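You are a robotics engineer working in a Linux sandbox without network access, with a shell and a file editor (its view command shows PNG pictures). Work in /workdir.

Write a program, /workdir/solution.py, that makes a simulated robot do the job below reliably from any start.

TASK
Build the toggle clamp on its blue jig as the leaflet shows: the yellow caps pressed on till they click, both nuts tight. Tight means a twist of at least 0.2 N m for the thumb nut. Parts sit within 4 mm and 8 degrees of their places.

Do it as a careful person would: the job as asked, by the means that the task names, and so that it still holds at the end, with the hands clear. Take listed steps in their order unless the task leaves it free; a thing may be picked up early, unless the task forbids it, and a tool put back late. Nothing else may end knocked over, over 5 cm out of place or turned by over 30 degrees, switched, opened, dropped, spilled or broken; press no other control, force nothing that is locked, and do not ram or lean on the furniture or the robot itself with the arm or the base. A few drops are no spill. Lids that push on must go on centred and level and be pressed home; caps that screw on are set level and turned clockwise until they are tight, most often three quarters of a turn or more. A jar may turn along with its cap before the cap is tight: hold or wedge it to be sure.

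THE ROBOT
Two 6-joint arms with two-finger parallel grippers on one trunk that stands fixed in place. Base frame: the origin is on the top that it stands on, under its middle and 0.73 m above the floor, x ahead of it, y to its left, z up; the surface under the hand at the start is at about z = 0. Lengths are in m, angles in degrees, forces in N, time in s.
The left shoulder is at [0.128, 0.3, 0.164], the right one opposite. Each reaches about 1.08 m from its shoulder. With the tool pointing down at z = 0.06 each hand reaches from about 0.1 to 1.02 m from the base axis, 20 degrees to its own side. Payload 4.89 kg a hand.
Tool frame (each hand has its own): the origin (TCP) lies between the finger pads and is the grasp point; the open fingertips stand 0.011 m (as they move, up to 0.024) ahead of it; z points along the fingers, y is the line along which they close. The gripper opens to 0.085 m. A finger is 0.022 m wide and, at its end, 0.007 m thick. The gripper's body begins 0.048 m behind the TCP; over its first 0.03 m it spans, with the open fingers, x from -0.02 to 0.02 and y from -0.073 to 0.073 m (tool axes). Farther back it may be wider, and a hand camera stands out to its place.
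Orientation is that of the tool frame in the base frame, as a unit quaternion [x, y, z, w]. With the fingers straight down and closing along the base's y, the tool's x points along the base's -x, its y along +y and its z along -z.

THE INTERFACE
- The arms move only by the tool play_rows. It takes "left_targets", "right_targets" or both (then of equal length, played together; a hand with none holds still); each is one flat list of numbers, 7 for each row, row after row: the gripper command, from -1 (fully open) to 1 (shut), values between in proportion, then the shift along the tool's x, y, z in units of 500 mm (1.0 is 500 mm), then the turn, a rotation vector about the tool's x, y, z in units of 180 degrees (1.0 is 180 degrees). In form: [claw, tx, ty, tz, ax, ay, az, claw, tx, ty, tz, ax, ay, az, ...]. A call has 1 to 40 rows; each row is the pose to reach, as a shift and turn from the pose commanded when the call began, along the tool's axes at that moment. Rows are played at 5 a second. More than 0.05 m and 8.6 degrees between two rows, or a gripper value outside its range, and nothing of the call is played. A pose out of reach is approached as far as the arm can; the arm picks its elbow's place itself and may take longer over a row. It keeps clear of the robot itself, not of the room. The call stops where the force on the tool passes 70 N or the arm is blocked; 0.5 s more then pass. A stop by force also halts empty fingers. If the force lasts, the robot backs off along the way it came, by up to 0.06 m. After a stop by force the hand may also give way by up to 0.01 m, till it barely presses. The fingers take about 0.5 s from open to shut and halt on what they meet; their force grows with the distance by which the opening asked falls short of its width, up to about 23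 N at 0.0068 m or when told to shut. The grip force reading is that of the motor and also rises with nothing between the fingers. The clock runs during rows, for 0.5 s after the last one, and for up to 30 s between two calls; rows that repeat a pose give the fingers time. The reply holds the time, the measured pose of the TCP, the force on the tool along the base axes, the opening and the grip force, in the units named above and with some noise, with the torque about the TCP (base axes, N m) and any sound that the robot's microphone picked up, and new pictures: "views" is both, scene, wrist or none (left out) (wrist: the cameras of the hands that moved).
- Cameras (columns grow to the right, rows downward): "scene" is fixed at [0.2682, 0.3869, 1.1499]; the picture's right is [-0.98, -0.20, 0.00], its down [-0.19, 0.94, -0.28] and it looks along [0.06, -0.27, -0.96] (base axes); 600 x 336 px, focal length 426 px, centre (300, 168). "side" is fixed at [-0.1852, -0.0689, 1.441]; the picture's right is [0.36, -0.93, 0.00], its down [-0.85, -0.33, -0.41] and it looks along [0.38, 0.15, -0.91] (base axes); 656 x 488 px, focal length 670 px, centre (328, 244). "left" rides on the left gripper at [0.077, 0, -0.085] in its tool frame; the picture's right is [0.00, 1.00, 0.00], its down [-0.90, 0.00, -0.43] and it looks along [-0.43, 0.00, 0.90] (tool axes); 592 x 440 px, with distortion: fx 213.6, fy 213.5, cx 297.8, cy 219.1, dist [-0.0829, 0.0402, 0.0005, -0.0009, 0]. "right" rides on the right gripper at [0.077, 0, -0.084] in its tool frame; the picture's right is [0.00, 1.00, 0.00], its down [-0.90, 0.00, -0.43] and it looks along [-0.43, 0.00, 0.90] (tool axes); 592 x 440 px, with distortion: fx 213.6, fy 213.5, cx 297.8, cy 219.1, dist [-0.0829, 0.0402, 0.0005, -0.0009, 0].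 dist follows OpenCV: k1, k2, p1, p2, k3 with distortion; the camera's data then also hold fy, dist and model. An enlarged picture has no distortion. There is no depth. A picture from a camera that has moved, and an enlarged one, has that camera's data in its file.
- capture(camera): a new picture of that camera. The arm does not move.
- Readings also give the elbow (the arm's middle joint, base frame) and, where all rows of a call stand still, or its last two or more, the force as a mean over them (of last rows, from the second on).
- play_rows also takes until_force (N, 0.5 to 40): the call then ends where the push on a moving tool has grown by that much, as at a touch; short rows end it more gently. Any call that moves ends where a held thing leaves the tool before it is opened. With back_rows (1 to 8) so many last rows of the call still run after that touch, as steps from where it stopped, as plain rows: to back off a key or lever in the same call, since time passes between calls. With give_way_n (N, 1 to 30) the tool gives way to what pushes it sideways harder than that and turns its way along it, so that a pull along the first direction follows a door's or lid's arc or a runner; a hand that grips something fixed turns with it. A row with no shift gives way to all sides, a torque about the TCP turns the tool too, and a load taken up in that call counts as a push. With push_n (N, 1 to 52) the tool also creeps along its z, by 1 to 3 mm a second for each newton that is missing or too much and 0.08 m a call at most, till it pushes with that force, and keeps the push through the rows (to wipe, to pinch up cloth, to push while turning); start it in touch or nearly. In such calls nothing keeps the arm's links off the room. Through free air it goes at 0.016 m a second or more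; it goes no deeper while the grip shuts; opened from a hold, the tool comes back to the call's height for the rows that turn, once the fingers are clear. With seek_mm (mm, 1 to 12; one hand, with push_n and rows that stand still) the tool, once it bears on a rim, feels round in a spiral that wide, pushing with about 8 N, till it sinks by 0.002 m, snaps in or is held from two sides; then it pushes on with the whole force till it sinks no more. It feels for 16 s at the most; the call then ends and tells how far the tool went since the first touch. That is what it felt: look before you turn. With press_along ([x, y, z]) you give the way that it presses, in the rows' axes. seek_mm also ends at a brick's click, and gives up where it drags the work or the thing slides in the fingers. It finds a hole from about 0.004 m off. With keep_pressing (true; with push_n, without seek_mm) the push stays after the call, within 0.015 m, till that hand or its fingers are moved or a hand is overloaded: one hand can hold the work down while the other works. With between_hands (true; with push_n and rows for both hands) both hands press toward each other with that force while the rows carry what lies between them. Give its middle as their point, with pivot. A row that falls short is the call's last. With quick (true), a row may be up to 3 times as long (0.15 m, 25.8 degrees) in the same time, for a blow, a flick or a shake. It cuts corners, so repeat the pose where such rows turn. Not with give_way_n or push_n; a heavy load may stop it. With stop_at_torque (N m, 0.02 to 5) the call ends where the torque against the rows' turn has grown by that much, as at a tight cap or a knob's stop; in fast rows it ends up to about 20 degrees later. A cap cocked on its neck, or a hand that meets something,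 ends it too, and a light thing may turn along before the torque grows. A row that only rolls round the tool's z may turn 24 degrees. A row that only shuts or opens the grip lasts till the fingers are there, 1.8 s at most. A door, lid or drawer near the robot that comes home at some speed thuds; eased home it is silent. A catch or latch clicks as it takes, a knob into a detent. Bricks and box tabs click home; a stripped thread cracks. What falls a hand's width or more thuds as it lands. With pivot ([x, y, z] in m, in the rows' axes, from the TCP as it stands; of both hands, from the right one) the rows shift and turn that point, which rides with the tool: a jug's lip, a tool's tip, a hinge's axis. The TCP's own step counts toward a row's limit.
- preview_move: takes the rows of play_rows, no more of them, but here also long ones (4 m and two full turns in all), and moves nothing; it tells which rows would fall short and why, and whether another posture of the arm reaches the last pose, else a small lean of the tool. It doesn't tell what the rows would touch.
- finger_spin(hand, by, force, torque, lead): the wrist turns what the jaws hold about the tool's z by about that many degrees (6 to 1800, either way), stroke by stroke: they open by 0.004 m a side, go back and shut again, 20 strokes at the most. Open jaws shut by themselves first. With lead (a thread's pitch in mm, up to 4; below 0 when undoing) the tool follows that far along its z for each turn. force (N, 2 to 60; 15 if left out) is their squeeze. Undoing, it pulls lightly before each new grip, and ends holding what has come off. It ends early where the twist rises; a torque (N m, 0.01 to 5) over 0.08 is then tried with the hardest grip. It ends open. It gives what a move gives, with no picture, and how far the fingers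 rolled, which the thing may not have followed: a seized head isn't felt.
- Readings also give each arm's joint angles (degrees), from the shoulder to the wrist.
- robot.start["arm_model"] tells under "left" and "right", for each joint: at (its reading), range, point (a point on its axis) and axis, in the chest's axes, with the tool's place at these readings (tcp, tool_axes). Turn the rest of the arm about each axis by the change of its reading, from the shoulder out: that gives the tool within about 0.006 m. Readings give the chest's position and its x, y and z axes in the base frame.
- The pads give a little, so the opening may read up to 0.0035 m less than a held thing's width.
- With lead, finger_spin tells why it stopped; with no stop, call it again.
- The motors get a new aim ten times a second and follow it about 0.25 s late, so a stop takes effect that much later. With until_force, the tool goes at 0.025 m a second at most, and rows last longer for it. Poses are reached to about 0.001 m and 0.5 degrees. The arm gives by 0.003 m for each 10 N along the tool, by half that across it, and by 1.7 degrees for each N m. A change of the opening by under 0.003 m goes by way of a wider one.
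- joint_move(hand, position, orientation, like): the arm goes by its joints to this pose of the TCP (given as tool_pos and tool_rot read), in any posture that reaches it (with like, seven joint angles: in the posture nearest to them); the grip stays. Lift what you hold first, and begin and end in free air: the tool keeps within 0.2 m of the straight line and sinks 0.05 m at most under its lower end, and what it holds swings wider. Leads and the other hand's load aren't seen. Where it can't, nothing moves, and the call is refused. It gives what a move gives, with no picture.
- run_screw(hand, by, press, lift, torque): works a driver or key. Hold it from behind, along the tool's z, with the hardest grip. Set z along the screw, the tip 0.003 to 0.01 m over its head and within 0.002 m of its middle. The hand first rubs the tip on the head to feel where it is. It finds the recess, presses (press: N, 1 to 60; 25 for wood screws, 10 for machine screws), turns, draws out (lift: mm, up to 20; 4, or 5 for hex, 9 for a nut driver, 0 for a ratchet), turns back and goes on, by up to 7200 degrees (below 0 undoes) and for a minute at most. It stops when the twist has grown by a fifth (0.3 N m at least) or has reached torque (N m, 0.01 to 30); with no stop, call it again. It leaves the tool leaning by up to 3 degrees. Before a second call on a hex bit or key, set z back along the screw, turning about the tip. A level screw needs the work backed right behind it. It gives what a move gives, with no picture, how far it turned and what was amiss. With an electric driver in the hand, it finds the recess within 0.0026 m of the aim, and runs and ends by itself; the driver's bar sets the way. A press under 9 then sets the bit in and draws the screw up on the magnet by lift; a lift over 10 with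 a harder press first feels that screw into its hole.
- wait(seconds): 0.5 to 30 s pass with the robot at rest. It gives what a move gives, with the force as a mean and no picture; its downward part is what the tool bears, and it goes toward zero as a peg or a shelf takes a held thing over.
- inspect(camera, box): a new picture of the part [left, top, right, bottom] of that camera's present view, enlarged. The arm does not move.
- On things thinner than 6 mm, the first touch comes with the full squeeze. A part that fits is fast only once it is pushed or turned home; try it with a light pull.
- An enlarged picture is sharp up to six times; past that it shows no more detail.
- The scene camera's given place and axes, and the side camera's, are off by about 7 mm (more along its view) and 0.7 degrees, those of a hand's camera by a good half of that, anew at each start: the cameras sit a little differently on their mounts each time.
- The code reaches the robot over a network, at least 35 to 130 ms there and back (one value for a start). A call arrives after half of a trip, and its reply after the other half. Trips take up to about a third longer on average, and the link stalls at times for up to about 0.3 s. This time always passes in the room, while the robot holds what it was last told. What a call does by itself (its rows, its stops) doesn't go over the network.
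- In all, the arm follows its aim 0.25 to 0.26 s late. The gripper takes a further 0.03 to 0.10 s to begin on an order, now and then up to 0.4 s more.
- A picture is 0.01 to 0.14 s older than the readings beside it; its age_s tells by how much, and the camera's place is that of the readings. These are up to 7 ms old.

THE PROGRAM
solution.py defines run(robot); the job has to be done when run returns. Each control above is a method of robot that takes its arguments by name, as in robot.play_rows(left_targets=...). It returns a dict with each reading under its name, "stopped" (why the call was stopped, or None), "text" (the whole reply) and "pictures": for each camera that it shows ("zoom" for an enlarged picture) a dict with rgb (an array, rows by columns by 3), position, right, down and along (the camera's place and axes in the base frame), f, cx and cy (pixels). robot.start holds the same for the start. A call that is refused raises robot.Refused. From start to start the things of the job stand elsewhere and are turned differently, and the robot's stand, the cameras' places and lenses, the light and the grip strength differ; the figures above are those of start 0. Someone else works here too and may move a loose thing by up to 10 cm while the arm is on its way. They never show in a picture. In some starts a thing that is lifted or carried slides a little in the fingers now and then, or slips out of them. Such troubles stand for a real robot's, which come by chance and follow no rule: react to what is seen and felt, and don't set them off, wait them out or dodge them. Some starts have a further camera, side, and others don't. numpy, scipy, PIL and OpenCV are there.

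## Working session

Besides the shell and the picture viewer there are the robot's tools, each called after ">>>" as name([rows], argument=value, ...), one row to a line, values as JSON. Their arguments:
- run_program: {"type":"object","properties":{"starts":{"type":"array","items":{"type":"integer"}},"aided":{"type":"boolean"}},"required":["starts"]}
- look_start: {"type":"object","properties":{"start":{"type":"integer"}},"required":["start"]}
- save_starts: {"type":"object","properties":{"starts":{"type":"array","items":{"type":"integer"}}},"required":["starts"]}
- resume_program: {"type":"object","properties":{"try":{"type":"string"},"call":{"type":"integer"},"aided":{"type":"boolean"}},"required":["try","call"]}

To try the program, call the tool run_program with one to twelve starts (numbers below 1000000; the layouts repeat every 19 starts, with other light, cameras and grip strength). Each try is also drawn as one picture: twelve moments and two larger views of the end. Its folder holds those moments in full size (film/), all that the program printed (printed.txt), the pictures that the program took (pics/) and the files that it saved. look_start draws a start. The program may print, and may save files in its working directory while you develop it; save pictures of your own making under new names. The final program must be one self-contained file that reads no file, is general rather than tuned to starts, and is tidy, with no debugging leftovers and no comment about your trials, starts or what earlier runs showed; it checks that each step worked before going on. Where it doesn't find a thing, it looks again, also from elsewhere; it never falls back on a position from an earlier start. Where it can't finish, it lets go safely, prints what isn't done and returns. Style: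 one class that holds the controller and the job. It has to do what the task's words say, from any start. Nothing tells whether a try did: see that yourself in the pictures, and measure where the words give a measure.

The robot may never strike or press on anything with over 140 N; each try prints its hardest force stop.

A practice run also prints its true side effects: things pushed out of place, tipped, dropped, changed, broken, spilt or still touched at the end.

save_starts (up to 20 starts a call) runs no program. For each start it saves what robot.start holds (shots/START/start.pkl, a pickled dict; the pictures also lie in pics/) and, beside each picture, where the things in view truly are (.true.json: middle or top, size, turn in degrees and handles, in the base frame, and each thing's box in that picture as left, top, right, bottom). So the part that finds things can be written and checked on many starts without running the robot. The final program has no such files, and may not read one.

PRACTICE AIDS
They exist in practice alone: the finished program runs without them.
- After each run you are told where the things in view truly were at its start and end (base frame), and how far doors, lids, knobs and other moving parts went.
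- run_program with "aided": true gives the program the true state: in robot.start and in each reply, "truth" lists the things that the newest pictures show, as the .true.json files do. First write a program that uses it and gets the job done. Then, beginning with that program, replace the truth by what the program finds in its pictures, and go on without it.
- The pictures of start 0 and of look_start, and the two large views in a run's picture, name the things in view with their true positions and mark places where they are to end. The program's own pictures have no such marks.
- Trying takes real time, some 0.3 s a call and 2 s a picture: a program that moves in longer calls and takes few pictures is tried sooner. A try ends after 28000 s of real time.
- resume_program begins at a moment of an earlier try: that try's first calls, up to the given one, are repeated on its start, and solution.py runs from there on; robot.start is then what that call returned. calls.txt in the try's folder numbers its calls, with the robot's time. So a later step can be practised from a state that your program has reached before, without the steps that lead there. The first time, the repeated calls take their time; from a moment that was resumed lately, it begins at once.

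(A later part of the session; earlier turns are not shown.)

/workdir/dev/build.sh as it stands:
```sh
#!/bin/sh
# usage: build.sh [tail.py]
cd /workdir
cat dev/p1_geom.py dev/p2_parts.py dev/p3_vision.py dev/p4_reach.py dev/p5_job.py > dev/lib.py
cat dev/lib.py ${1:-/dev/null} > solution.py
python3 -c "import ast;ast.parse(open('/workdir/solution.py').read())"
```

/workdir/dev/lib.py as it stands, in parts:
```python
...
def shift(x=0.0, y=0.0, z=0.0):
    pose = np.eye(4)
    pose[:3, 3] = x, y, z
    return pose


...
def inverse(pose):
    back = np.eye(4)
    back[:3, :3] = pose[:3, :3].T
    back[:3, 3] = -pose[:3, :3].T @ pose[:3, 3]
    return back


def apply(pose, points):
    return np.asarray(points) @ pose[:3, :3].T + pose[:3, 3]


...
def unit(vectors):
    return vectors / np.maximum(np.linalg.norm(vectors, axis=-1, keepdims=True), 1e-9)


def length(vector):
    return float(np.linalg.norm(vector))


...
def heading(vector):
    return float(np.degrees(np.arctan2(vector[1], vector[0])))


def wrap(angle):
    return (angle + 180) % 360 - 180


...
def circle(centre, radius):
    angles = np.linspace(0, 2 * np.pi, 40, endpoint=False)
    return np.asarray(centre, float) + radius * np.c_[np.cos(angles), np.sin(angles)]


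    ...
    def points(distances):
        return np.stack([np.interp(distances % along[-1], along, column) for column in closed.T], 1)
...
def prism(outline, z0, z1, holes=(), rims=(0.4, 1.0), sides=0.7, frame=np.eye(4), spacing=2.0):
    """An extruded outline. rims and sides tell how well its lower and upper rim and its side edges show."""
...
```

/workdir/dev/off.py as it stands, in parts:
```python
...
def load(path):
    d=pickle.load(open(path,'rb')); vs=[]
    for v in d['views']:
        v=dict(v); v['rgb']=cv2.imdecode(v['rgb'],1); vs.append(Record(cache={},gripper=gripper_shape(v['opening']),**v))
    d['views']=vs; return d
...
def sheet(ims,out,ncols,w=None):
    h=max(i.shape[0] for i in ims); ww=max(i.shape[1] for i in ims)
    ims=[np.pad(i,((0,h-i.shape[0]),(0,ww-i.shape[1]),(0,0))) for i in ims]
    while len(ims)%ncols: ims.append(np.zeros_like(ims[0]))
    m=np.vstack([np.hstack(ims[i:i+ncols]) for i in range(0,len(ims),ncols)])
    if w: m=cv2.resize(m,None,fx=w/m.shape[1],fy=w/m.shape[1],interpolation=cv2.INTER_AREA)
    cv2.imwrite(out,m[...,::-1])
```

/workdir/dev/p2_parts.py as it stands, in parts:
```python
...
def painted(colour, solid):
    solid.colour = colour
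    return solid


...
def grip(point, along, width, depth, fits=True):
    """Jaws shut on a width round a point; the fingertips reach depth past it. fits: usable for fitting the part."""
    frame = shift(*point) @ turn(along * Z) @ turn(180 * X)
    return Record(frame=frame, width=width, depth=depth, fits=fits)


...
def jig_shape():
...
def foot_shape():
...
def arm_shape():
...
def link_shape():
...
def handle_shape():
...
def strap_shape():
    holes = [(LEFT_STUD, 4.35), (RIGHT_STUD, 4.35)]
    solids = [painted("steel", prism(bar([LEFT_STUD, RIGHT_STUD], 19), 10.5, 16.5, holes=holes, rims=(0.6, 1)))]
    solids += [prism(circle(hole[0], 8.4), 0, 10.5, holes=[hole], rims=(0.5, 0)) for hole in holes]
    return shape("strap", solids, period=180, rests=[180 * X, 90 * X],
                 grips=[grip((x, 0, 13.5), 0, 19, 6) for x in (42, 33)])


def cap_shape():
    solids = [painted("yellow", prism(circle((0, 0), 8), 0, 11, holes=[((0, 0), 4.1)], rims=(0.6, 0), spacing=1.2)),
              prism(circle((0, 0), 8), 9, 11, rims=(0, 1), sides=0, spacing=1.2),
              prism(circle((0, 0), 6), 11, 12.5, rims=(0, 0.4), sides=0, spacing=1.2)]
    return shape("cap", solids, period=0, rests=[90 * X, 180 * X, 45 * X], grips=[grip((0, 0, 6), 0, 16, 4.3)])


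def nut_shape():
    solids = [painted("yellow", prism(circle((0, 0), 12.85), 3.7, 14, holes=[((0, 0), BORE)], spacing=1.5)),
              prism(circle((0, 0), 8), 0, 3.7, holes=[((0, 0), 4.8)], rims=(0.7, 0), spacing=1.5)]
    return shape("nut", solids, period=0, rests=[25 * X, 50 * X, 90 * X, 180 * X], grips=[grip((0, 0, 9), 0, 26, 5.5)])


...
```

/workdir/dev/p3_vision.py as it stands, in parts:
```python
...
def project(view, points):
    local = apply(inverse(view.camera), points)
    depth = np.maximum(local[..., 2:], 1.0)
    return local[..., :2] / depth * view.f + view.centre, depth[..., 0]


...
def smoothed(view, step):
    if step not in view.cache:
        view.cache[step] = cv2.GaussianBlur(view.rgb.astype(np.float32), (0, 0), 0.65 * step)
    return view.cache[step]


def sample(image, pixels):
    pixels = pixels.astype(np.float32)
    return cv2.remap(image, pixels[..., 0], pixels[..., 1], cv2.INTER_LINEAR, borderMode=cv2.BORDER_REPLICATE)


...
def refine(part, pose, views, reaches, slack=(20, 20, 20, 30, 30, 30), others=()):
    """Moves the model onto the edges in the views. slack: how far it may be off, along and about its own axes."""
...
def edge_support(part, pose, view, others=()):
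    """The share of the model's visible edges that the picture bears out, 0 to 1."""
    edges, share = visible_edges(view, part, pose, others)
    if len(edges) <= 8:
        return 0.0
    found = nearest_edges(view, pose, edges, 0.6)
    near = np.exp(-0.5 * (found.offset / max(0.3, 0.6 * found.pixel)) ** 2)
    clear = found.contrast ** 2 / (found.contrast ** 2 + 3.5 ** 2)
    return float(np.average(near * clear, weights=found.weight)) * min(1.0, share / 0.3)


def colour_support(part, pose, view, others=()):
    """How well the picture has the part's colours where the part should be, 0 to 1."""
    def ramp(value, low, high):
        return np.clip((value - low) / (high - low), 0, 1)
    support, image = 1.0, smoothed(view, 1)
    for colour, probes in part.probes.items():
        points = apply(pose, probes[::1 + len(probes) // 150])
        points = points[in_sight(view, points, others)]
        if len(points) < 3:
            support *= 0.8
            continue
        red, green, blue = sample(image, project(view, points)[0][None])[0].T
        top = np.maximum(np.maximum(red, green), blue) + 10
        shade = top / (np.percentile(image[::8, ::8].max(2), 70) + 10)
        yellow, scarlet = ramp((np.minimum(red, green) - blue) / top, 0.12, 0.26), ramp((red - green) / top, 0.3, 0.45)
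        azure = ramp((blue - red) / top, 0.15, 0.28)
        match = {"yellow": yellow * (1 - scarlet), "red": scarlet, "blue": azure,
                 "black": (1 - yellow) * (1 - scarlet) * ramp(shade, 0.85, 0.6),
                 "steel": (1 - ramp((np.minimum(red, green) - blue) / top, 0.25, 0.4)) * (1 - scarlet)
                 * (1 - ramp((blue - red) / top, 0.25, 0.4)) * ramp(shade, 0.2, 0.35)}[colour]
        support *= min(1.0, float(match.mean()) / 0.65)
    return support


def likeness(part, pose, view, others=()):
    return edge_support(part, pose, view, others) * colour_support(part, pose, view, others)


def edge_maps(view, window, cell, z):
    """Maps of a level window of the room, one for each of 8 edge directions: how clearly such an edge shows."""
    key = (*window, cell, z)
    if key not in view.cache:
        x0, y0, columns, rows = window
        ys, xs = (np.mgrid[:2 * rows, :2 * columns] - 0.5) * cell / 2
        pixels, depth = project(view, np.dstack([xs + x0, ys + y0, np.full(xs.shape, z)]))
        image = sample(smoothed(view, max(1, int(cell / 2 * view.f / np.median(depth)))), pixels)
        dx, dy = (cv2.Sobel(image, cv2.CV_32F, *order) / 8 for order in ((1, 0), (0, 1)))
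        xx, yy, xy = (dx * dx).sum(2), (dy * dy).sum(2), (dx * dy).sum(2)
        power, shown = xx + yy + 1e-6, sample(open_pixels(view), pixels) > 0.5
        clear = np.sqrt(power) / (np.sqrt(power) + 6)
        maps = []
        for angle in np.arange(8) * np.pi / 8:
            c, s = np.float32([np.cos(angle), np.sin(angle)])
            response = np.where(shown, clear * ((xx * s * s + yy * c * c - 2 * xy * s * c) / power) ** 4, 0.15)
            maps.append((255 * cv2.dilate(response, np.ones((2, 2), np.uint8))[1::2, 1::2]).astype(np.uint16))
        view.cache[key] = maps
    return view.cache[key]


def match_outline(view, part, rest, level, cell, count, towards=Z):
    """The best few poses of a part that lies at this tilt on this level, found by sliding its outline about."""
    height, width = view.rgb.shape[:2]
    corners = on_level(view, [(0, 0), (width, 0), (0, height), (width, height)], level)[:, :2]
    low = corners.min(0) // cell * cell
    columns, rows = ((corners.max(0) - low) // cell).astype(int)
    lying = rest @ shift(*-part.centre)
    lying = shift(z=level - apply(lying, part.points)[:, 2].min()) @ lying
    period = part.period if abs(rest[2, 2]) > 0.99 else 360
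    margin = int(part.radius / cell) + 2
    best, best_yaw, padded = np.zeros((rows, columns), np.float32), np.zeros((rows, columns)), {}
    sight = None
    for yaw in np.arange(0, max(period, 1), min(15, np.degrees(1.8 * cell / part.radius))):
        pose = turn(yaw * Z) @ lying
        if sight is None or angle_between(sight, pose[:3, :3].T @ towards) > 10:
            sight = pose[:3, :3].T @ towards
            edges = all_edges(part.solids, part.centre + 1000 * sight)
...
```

```bash
cd /workdir/dev; cat >> off.py <<'E'
def truth(s):
    seen={}
    for f in glob.glob(f'/workdir/shots/{s%19}/pics/*.true.json'):
        for t in json.load(open(f))['things']: seen[(t['name'],tuple(t['centre']))]=t
    return [(n.split()[-1],1000*np.array(c),t['yaw'],t['tilt']) for (n,c),t in seen.items()]
PARTS={p.name:p for p in (foot_shape(),arm_shape(),link_shape(),handle_shape(),strap_shape(),cap_shape(),nut_shape())}
E
cat > o_det.py <<'E'
from off import *
jig=jig_shape()
def ground(J,points):
    x,y,_=apply(inverse(J),points).T
    return np.where((abs(x-30)<134.4)&(abs(y-37.4)<97),25.,np.where((abs(x-30)<380)&(abs(y-60.5)<160),10.,0.))
def grounded(J,part,pose,eye):
    for _ in range(2):
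        pts=apply(pose,part.points[::3]); way=eye-apply(pose,part.centre)
        pose=shift(*way/way[2]*(ground(J,pts)-pts[:,2]).max())@pose
    return pose
for s in map(int,sys.argv[1:]):
    d=load(f'../tmp/survey{s}.pkl'); J=d['jig']; T=truth(s); vs=[v for v in d['views'] if v.tag=='survey']
    for name,part in PARTS.items():
        t0=time.time(); found=[]; tm=0
        for i,v in enumerate(vs):
            t1=time.time(); ps=match_outline(v,part,np.eye(4),8,2 if part.radius>20 else 1.5,3); tm+=time.time()-t1
            for p in ps:
                p=grounded(J,part,p,v.camera[:3,3])
                p=refine(part,p,[v],(3,2,1.5,1,1,1),(10,10,2,3,3,10))
                found.append((likeness(part,p,v),i,p))
        found.sort(key=lambda f:-f[0]); out=[]; kept=[]
        for sc,i,p in found:
            c=apply(p,part.centre)
            near=[(length((c-t[1])[:2]),t) for t in T if t[0]==name]; dist,t=min(near,key=lambda a:a[0])
            dy=wrap((heading(p[:3,0])-t[2])*360/part.period)*part.period/360 if part.period else 0
            if dist<8 and abs(dy)<10:
                out.append(f'{sc:.2f}v{i}({dist:.0f},{dy:.0f})')
            elif len(kept)<2:
                o=min(T,key=lambda t:length((c-t[1])[:2])); kept.append(1); out.append(f'[X {sc:.2f} {o[0] if length((c-o[1])[:2])<60 else c[:2].round()}]')
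        print(s,name,f'{time.time()-t0:.1f}s/{tm:.1f}',' '.join(out))
E
python3 o_det.py 0 1 12
```

```text
0 foot 11.2s/10.3 0.80v5(1,-0) 0.67v4(1,-0) [X 0.49 [560. 328.]] [X 0.47 [558. 274.]]
0 arm 6.7s/5.9 0.58v3(2,-1) [X 0.47 arm] [X 0.34 [580. 537.]]
0 link 3.0s/2.5 0.73v4(0,1) [X 0.62 [226.  50.]] 0.61v5(4,-0) [X 0.60 [226.  77.]]
0 handle 6.2s/5.8 0.81v1(2,0) 0.80v2(2,0) [X 0.48 leaflet] [X 0.47 leaflet]
0 strap 2.4s/1.6 0.82v0(1,0) 0.61v3(4,3) [X 0.42 handle] [X 0.42 board]
0 cap 4.0s/3.4 0.83v0(1,0) 0.78v0(1,0) 0.78v4(0,0) 0.74v4(0,0) 0.73v3(0,0) 0.71v3(0,0) [X 0.45 [227.  23.]] [X 0.40 link]
0 nut 4.0s/3.4 0.84v2(1,0) 0.82v2(1,0) 0.82v1(0,0) 0.82v0(0,0) 0.81v0(0,0) 0.79v1(0,0) [X 0.47 [229.  69.]] [X 0.46 [229.  97.]]
1 foot 10.6s/9.6 0.74v4(1,-0) 0.64v0(2,-1) 0.56v3(5,-1) [X 0.51 foot] [X 0.49 [560. 346.]]
1 arm 7.0s/6.2 0.77v4(1,0) 0.51v5(1,-0) [X 0.41 foot] [X 0.36 foot]
1 link 3.3s/2.8 0.78v5(0,1) 0.77v3(1,-0) 0.76v4(0,0) [X 0.54 [226.  50.]] [X 0.54 [226.  48.]]
1 handle 6.1s/5.8 0.85v1(1,-0) 0.76v2(1,-0) [X 0.39 cap] [X 0.32 [ 368. -116.]]
1 strap 2.0s/1.4 0.84v2(1,0) 0.78v1(1,0) [X 0.42 board] [X 0.41 [530. 327.]]
1 cap 3.1s/2.7 0.73v1(1,0) 0.71v0(1,0) 0.69v1(1,0) 0.68v2(0,0) 0.68v3(0,0) [X 0.44 nut] [X 0.42 nut]
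1 nut 2.8s/2.4 0.76v0(1,0) 0.68v1(1,0) 0.54v2(4,0) 0.49v1(7,0) [X 0.44 [229.  70.]] [X 0.42 [229.  72.]]
12 foot 7.3s/6.6 0.73v4(1,-0) 0.72v5(1,-0) [X 0.50 [560. 171.]] [X 0.45 nut]
12 arm 4.7s/4.1 0.64v5(1,-0) 0.60v4(0,-0) [X 0.34 strap] [X 0.33 [578. 381.]]
12 link 2.0s/1.6 0.75v5(1,1) 0.67v4(1,0) [X 0.57 [ 226. -101.]] [X 0.56 [ 226. -100.]]
12 handle 4.3s/4.2 0.77v2(1,-0) [X 0.33 board] [X 0.18 [ 211. -105.]]
12 strap 1.6s/1.0 0.87v2(1,-0) 0.72v1(0,-1) [X 0.43 arm] [X 0.41 [ 389. -149.]]
12 cap 3.0s/2.6 0.81v1(1,0) 0.76v0(1,0) 0.70v3(1,0) 0.50v2(0,0) 0.43v1(1,0) [X 0.41 [425. -35.]] [X 0.40 [424. -27.]]
12 nut 3.0s/2.6 0.82v0(1,0) 0.76v1(0,0) 0.76v0(5,0) 0.74v2(3,0) 0.71v1(3,0) [X 0.44 [229. -53.]] [X 0.42 [229. -79.]]
```

```bash
cd /workdir/dev; cat > o_det2.py <<'E'
from off import *
jig=jig_shape()
def ground(J,points):
    x,y,_=apply(inverse(J),points).T
    return np.where((abs(x-30)<134.4)&(abs(y-37.4)<97),25.,np.where((abs(x-30)<380)&(abs(y-60.5)<160),10.,0.))
def grounded(J,part,pose,eye):
    for _ in range(2):
        pts=apply(pose,part.points[::3]); way=eye-apply(pose,part.centre)
        pose=shift(*way/way[2]*(ground(J,pts)-pts[:,2]).max())@pose
    return pose
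def tex(part,pose,v):
    pts=apply(pose,np.vstack(list(part.probes.values()))); px=project(v,pts)[0]; im=smoothed(v,1)
    k=v.f/np.median(project(v,pts)[1])*0.8
    g=np.hypot(*[np.linalg.norm(sample(im,(px+d)[None])[0]-sample(im,(px-d)[None])[0],axis=1) for d in k*np.eye(2)])
    return np.median(g)
for s in map(int,sys.argv[1:]):
    d=load(f'../tmp/survey{s}.pkl'); J=d['jig']; T=truth(s); vs=[v for v in d['views'] if v.tag=='survey']
    t0=time.time()
    for name,part in PARTS.items():
        found=[]
        for i,v in enumerate(vs):
            for p in match_outline(v,part,np.eye(4),8,2.5,3):
                p=grounded(J,part,p,v.camera[:3,3])
                p=refine(part,p,[v],(3,2,1.5,1,1,1),(10,10,2,3,3,10))
                found.append((likeness(part,p,v),i,p))
        found.sort(key=lambda f:-f[0]); out=[]; kept=[]; got=set()
        for sc,i,p in found:
            c=apply(p,part.centre)
            near=[(length((c-t[1])[:2]),t) for t in T if t[0]==name]; dist,t=min(near,key=lambda a:a[0])
            dy=wrap((heading(p[:3,0])-t[2])*360/part.period)*part.period/360 if part.period else 0
            if dist<8 and abs(dy)<10:
                if tuple(t[1]) not in got: out.append(f'{sc:.2f}/{tex(part,p,vs[i]):.0f}' + (f' t{t[3]}' if t[3] else '')); got.add(tuple(t[1]))
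            elif len(kept)<1:
                kept.append(1); out.append(f'X{sc:.2f}/{tex(part,p,vs[i]):.0f}')
        print(name,' '.join(out),end=' | ')
    print(s,f'{time.time()-t0:.0f}s')
E
python3 o_det2.py 0 1 2 3 4 & python3 o_det2.py 5 6 8 9 12 > ../tmp/o2.txt; wait; cat ../tmp/o2.txt
```

```text
foot 0.80/2 X0.49/11 | arm 0.67/1 t7 X0.49/1 | link 0.66/4 X0.54/47 | handle 0.81/2 X0.47/8 | strap 0.83/1 t8 X0.42/1 | cap 0.83/25 0.78/31 X0.43/63 | nut 0.84/4 0.82/4 X0.47/34 | 0 22s
foot 0.74/6 t7 X0.41/3 | arm 0.77/1 X0.41/9 | link 0.78/4 X0.58/43 | handle 0.85/1 X0.39/2 | strap 0.84/1 X0.43/7 | cap 0.73/21 0.69/33 X0.44/13 | nut 0.76/3 t9 X0.41/28 0.40/10 t21 | 1 22s
foot 0.69/3 X0.54/5 | arm 0.74/2 X0.30/7 | link X0.75/3 0.67/3 | handle 0.81/2 X0.40/37 | strap 0.88/3 X0.45/8 | cap 0.78/32 0.78/30 X0.47/55 | nut 0.90/11 0.84/2 X0.45/29 | 2 19s
foot 0.75/6 X0.41/7 | arm 0.79/2 X0.35/7 | link 0.77/6 X0.50/62 | handle 0.83/2 X0.27/10 | strap 0.60/1 t8 X0.42/2 | cap 0.80/29 0.78/35 X0.50/31 | nut 0.86/8 0.85/3 X0.46/36 | 3 17s
foot 0.88/1 X0.41/12 | arm 0.70/2 X0.36/4 | link 0.82/2 X0.60/53 | handle 0.71/2 t8 X0.41/1 | strap 0.75/3 X0.42/2 | cap 0.86/21 0.77/34 X0.44/21 | nut 0.83/3 0.74/2 X0.37/23 | 4 16s
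foot 0.78/5 t6 X0.47/6 | arm 0.77/1 X0.31/2 | link 0.93/2 X0.56/49 | handle 0.82/2 X0.29/1 | strap 0.62/2 t8 X0.43/2 | cap 0.83/32 0.77/29 X0.52/20 | nut 0.80/2 0.78/8 X0.46/15 | 5 18s
foot 0.81/4 t8 X0.42/2 | arm 0.77/2 X0.34/6 | link 0.81/6 X0.53/50 | handle 0.84/2 X0.29/6 | strap 0.68/2 X0.44/5 | cap 0.71/38 0.71/35 X0.45/26 | nut 0.82/6 0.71/9 X0.47/34 | 6 21s
foot 0.69/4 X0.43/5 | arm 0.85/1 X0.36/8 | link 0.85/4 X0.57/45 | handle 0.63/1 t11 X0.51/44 | strap X0.41/1 | cap 0.79/37 0.70/31 X0.42/41 | nut 0.71/11 0.69/4 X0.46/27 | 8 19s
foot 0.75/5 X0.42/7 | arm 0.81/1 X0.31/2 | link 0.51/5 t12 X0.46/54 | handle 0.78/2 X0.30/1 | strap X0.47/2 | cap 0.75/36 0.74/37 X0.42/52 | nut 0.75/6 0.74/3 X0.31/21 | 9 20s
foot 0.72/2 X0.47/7 | arm 0.64/2 X0.34/9 | link 0.75/4 X0.53/49 | handle 0.77/1 X0.31/0 | strap 0.87/6 X0.42/4 | cap 0.81/31 0.51/27 t90 X0.41/62 | nut 0.82/7 0.76/10 X0.34/26 | 12 17s
```

```bash
cd /workdir/dev; python3 - <<'E'
from off import *
ims=[]
for s,name,k in ((8,'strap',0),(9,'strap',0),(9,'link',0),(1,'nut',1),(3,'strap',0)):
    d=load(f'../tmp/survey{s}.pkl'); t=sorted([t for t in truth(s) if t[0]==name],key=lambda t:t[3])[-1]
    n=0
    for v in d['views']:
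        if v.tag!='survey': continue
        p=project(v,t[1][None])[0][0].astype(int)
        if 10<p[0]<582 and 10<p[1]<430 and n<3:
            im=np.pad(v.rgb,((70,70),(70,70),(0,0)))[p[1]:p[1]+140,p[0]:p[0]+140]; ims.append(cv2.resize(im,None,fx=2,fy=2,interpolation=cv2.INTER_CUBIC)); n+=1
    while n<3: ims.append(np.zeros((280,280,3),np.uint8)); n+=1
sheet(ims,'../tmp/a.png',6)
E
```

```text
(no output)
```

View /workdir/tmp/a.png

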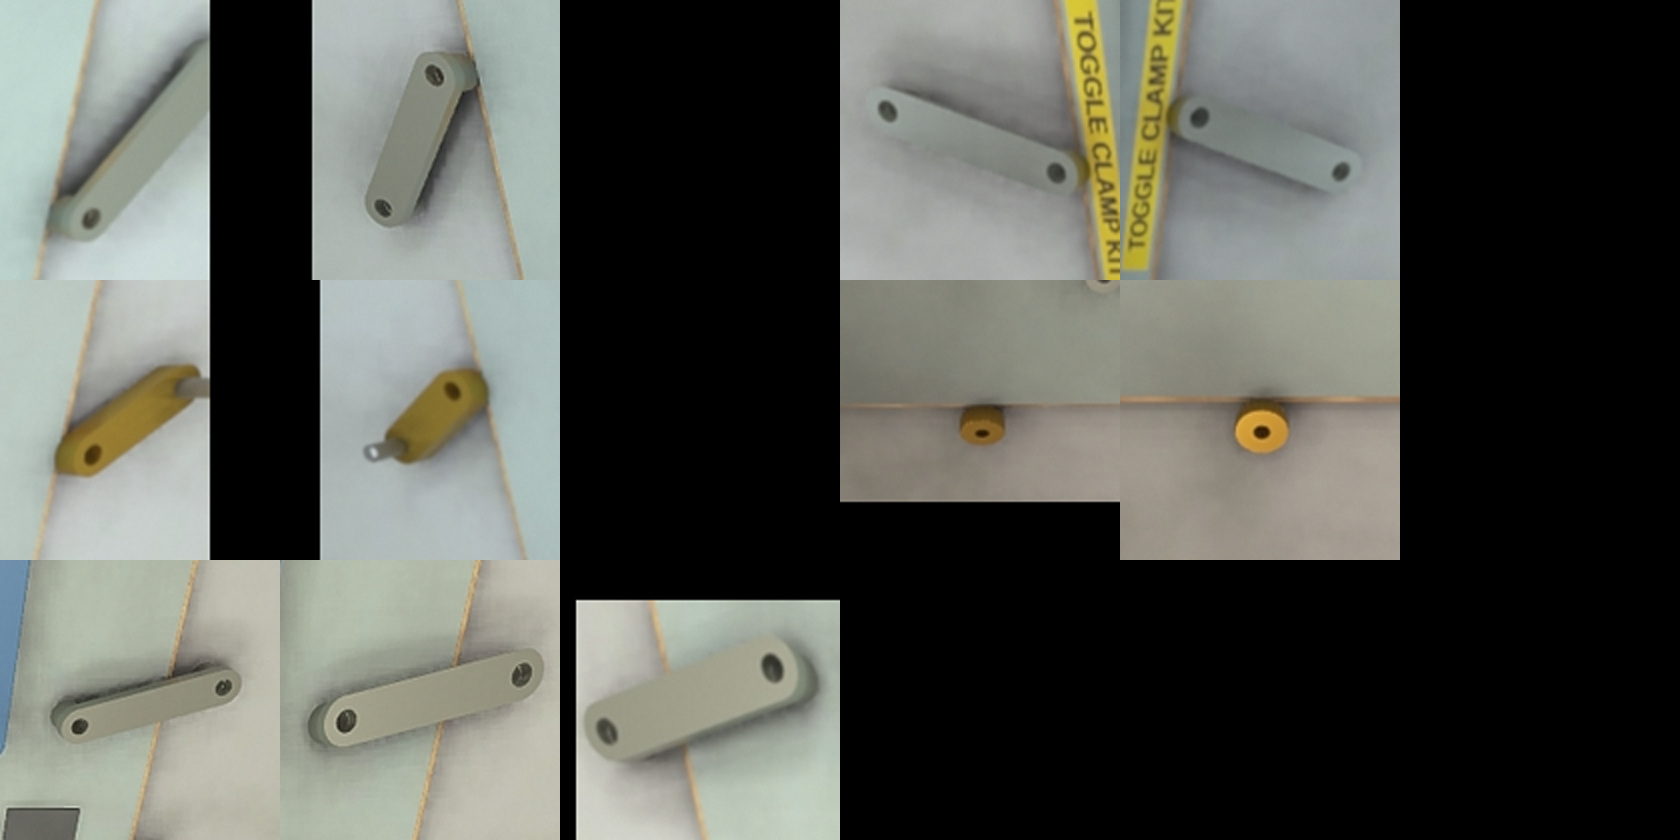

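```bash
cd /workdir; python3 - <<'E'
s=open('dev/p3_vision.py').read()
s=s.replace('''        red, green, blue = sample(image, project(view, points)[0][None])[0].T
''','''        pixels, depth = project(view, points[None])
        steps = np.eye(2) * 0.8 * view.f / np.median(depth)
        texture = np.linalg.norm([sample(image, pixels + step) - sample(image, pixels - step) for step in steps], axis=(0, 3))
        red, green, blue = sample(image, pixels)[0].T
''').replace("support *= min(1.0, float(match.mean()) / 0.65)","support *= min(1.0, float(match.mean()) / 0.65) * ramp(np.median(texture), 60, 18)")
s=s.replace('"""How well the picture has the part\'s colours where','"""How well the picture has the part\'s plain colours where')
s=s.replace("clear = np.sqrt(power) / (np.sqrt(power) + 6)","clear = np.sqrt(power) / (np.sqrt(power) + 3)")
open('dev/p3_vision.py','w').write(s)
s=open('dev/p2_parts.py').read()
s=s.replace('''    solids = [painted("yellow", prism(circle((0, 0), 8), 0, 11, holes=[((0, 0), 4.1)], rims=(0.6, 0), spacing=1.2)),
              prism(circle((0, 0), 8), 9, 11, rims=(0, 1), sides=0, spacing=1.2),
              prism(circle((0, 0), 6), 11, 12.5, rims=(0, 0.4), sides=0, spacing=1.2)]''','''    solids = [prism(circle((0, 0), 8), 0, 11, holes=[((0, 0), 4.1)], rims=(0.6, 0), spacing=1.2),
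              prism(circle((0, 0), 8), 9, 11, rims=(0, 1), sides=0, spacing=1.2),
              painted("yellow", prism(circle((0, 0), 6), 11, 12.5, rims=(0, 0.4), sides=0, spacing=1.2))]''')
open('dev/p2_parts.py','w').write(s)
s=open('dev/o_det2.py').read()
s=s.replace("p=grounded(J,part,p,v.camera[:3,3])","pass").replace("(3,2,1.5,1,1,1),(10,10,2,3,3,10)","(4,3,2,1.5,1,1),(10,10,3,10,10,10)").replace("8,2.5,3)","6,2.5,4)")
open('dev/o_det2.py','w').write(s)
E
dev/build.sh; cd dev; python3 o_det2.py 0 1 2 3 4 & python3 o_det2.py 5 6 8 9 12 > ../tmp/o2.txt; wait; cat ../tmp/o2.txt
```

```text
foot 0.80/2 X0.54/12 | arm 0.69/1 t7 X0.52/1 | link 0.73/3 X0.30/35 | handle 0.80/2 X0.28/1 | strap 0.85/1 t8 X0.59/1 | cap 0.85/1 0.74/2 X0.46/6 | nut 0.90/5 0.89/4 X0.36/17 | 0 22s
foot 0.76/7 t7 X0.47/3 | arm 0.78/1 X0.40/9 | link 0.79/5 X0.29/3 | handle 0.84/1 X0.38/2 | strap 0.84/1 X0.57/2 | cap 0.76/1 0.73/2 X0.44/6 | nut 0.79/3 t9 0.74/20 t21 X0.39/20 | 1 21s
foot 0.69/3 X0.55/5 | arm 0.77/2 X0.31/15 | link 0.79/3 X0.77/3 | handle 0.85/2 X0.33/2 | strap 0.89/3 X0.54/10 | cap 0.81/2 0.73/2 X0.52/5 | nut 0.91/10 0.83/2 X0.36/26 | 2 26s
foot 0.75/6 X0.55/3 | arm 0.79/2 X0.46/7 | link 0.76/7 X0.31/6 | handle 0.83/2 X0.30/1 | strap 0.62/1 t8 X0.58/1 | cap 0.83/2 0.81/2 X0.44/5 | nut 0.92/4 0.85/3 X0.31/20 | 3 25s
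foot 0.88/1 X0.56/5 | arm 0.71/2 X0.35/4 | link 0.80/2 X0.32/33 | handle 0.76/2 t8 X0.25/6 | strap 0.72/3 X0.59/1 | cap 0.82/2 0.80/2 X0.46/5 | nut 0.83/3 0.71/3 X0.39/21 | 4 29s
foot 0.78/5 t6 X0.53/7 | arm 0.77/1 X0.40/8 | link 0.94/2 X0.30/34 | handle 0.81/2 X0.31/4 | strap 0.84/2 t8 X0.56/2 | cap 0.74/1 0.69/1 X0.44/5 | nut 0.79/3 0.77/2 X0.46/14 | 5 21s
foot 0.81/4 t8 X0.54/5 | arm 0.77/2 X0.37/5 | link 0.79/3 X0.30/12 | handle 0.83/2 X0.28/0 | strap X0.59/2 0.53/2 | cap 0.76/3 0.64/3 X0.44/6 | nut 0.84/6 0.80/4 X0.35/21 | 6 20s
foot 0.72/4 X0.52/2 | arm 0.85/1 X0.36/9 | link 0.88/4 X0.30/9 | handle 0.67/1 t11 X0.20/2 | strap X0.55/1 | cap 0.81/6 0.63/4 X0.45/7 | nut 0.79/5 0.73/3 X0.48/20 | 8 26s
foot 0.75/5 X0.42/6 | arm 0.81/1 X0.56/1 | link 0.73/3 t12 X0.24/35 | handle 0.79/2 X0.24/8 | strap 0.63/2 t7 X0.58/1 | cap 0.78/5 0.77/7 X0.46/6 | nut 0.74/4 0.72/6 X0.26/13 | 9 22s
foot 0.73/7 X0.61/6 | arm 0.72/2 X0.35/9 | link 0.76/4 X0.32/34 | handle 0.77/1 X0.29/2 | strap 0.87/6 X0.58/1 | cap 0.72/1 0.49/7 t90 X0.49/23 | nut 0.91/5 0.77/10 X0.37/15 | 12 30s
```

```bash
cd /workdir; python3 - <<'E'
s=open('dev/p3_vision.py').read()
s=s.replace('''    """The share of the model's visible edges that the picture bears out, 0 to 1."""''','''    """The share of the model's visible edges that the picture bears out, overall and in the worst direction."""''')
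s=s.replace('''    clear = found.contrast ** 2 / (found.contrast ** 2 + 3.5 ** 2)
    return float(np.average(near * clear, weights=found.weight)) * min(1.0, share / 0.3)
''','''    borne = near * found.contrast ** 2 / (found.contrast ** 2 + 3 ** 2)
    normals = unit(found.across @ view.camera[:3, :2])
    worst = min(np.average(borne, weights=found.weight * (normals @ way) ** 4 + 1e-6) for way in circle((0, 0), 1)[:20:2])
    return float(np.average(borne, weights=found.weight) + worst) / 2 * min(1.0, share / 0.3)
''')
open('dev/p3_vision.py','w').write(s)
s=open('dev/p2_parts.py').read()
s=s.replace("rests=[180 * X, 90 * X],\n                 grips=[grip((x, 0, 13.5)","rests=[8 * Y, 180 * X, 90 * X],\n                 grips=[grip((x, 0, 13.5)")
open('dev/p2_parts.py','w').write(s)
s=open('dev/p3_vision.py').read()
s=s.replace("period = part.period if abs(rest[2, 2]) > 0.99 else 360","period = part.period if abs(rest[2, 2]) > 0.999 else 360")
open('dev/p3_vision.py','w').write(s)
s=open('dev/o_det2.py').read()
s=s.replace("for p in match_outline(v,part,np.eye(4),6,2.5,4):","for p in [p for rest in part.rests[:1+(name=='strap')] for p in match_outline(v,part,rest,6-3*(rest[2,2]<1),2.5,3)]:")
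s=s.replace("""kept.append(1); out.append(f'X{sc:.2f}/{tex(part,p,vs[i]):.0f}')""","""kept.append(1); o=min(T,key=lambda t:length((c-t[1])[:2])); out.append(f'X{sc:.2f}{o[0] if length((c-o[1])[:2])<70 else c[:2].round()}')""").replace("/{tex(part,p,vs[i]):.0f}'","'")
open('dev/o_det2.py','w').write(s)
E
dev/build.sh; cd dev; python3 o_det2.py 0 1 2 3 4 & python3 o_det2.py 5 6 8 9 12 > ../tmp/o2.txt; wait; cat ../tmp/o2.txt
```

```text
foot 0.79 X0.35[559. 275.] | arm 0.69 t7 X0.42arm | link 0.67 X0.26cap | handle 0.77 X0.23[257.  84.] | strap 0.79 t8 X0.45handle | cap 0.83 0.71 X0.39[606. 566.] | nut 0.88 0.87 X0.33link | 0 34s
foot 0.74 t7 X0.36foot | arm 0.77 X0.22foot | link 0.74 X0.24[222.  46.] | handle 0.82 X0.35cap | strap 0.78 X0.46handle | cap 0.74 0.69 X0.39[600. 530.] | nut 0.78 t9 0.72 t21 X0.39link | 1 31s
foot 0.66 X0.32[560. 218.] | arm 0.76 X0.20[247. -54.] | link 0.76 X0.73link | handle 0.84 X0.21handle | strap 0.83 X0.49arm | cap 0.80 0.70 X0.47link | nut 0.89 0.82 X0.36link | 2 31s
foot 0.73 X0.38cap | arm 0.75 X0.38foot | link 0.73 X0.27[174. -35.] | handle 0.82 X0.20handle | strap 0.81 t8 X0.40[332. -44.] | cap 0.82 0.79 X0.38[175. -38.] | nut 0.91 0.84 X0.29link | 3 29s
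foot 0.87 X0.47[559. 154.] | arm 0.70 X0.21[246. -34.] | link 0.75 X0.27[225.  31.] | handle 0.76 t8 X0.23handle | strap 0.68 X0.39[ 390. -102.] | cap 0.79 0.77 X0.38[227.  31.] | nut 0.81 0.70 X0.36link | 4 29s
foot 0.64 t6 X0.36[560. 239.] | arm 0.71 X0.26arm | link 0.91 X0.25[225. 119.] | handle 0.79 X0.21[205.  46.] | strap 0.75 t8 X0.43handle | cap 0.72 0.67 X0.35[225. 130.] | nut 0.78 0.75 X0.45link | 5 34s
foot 0.79 t8 X0.41[559. 254.] | arm 0.76 X0.30foot | link 0.75 X0.30[224. 130.] | handle 0.77 X0.18handle | strap 0.58 X0.53handle | cap 0.72 0.62 X0.36link | nut 0.82 0.77 X0.33link | 6 31s
foot 0.65 X0.29[ 291. -280.] | arm 0.83 X0.30foot | link 0.84 X0.21[225.  50.] | handle 0.65 t11 X0.16handle | strap 0.55 t10 X0.40[390.  -1.] | cap 0.80 0.58 X0.40[226.  11.] | nut 0.78 0.72 X0.48link | 8 30s
foot 0.72 X0.29[560. 295.] | arm 0.71 X0.42arm | link 0.72 t12 X0.23strap | handle 0.73 X0.13handle | strap 0.57 t7 X0.43board | cap 0.77 0.73 X0.38[605. 463.] | nut 0.72 0.70 X0.25link | 9 28s
foot 0.71 X0.35[560. 181.] | arm 0.69 X0.26strap | link 0.72 X0.26cap | handle 0.69 | strap 0.82 X0.41[ 390. -150.] | cap 0.70 X0.46[610. 382.] 0.42 t90 | nut 0.89 0.74 X0.34link | 12 28s
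```

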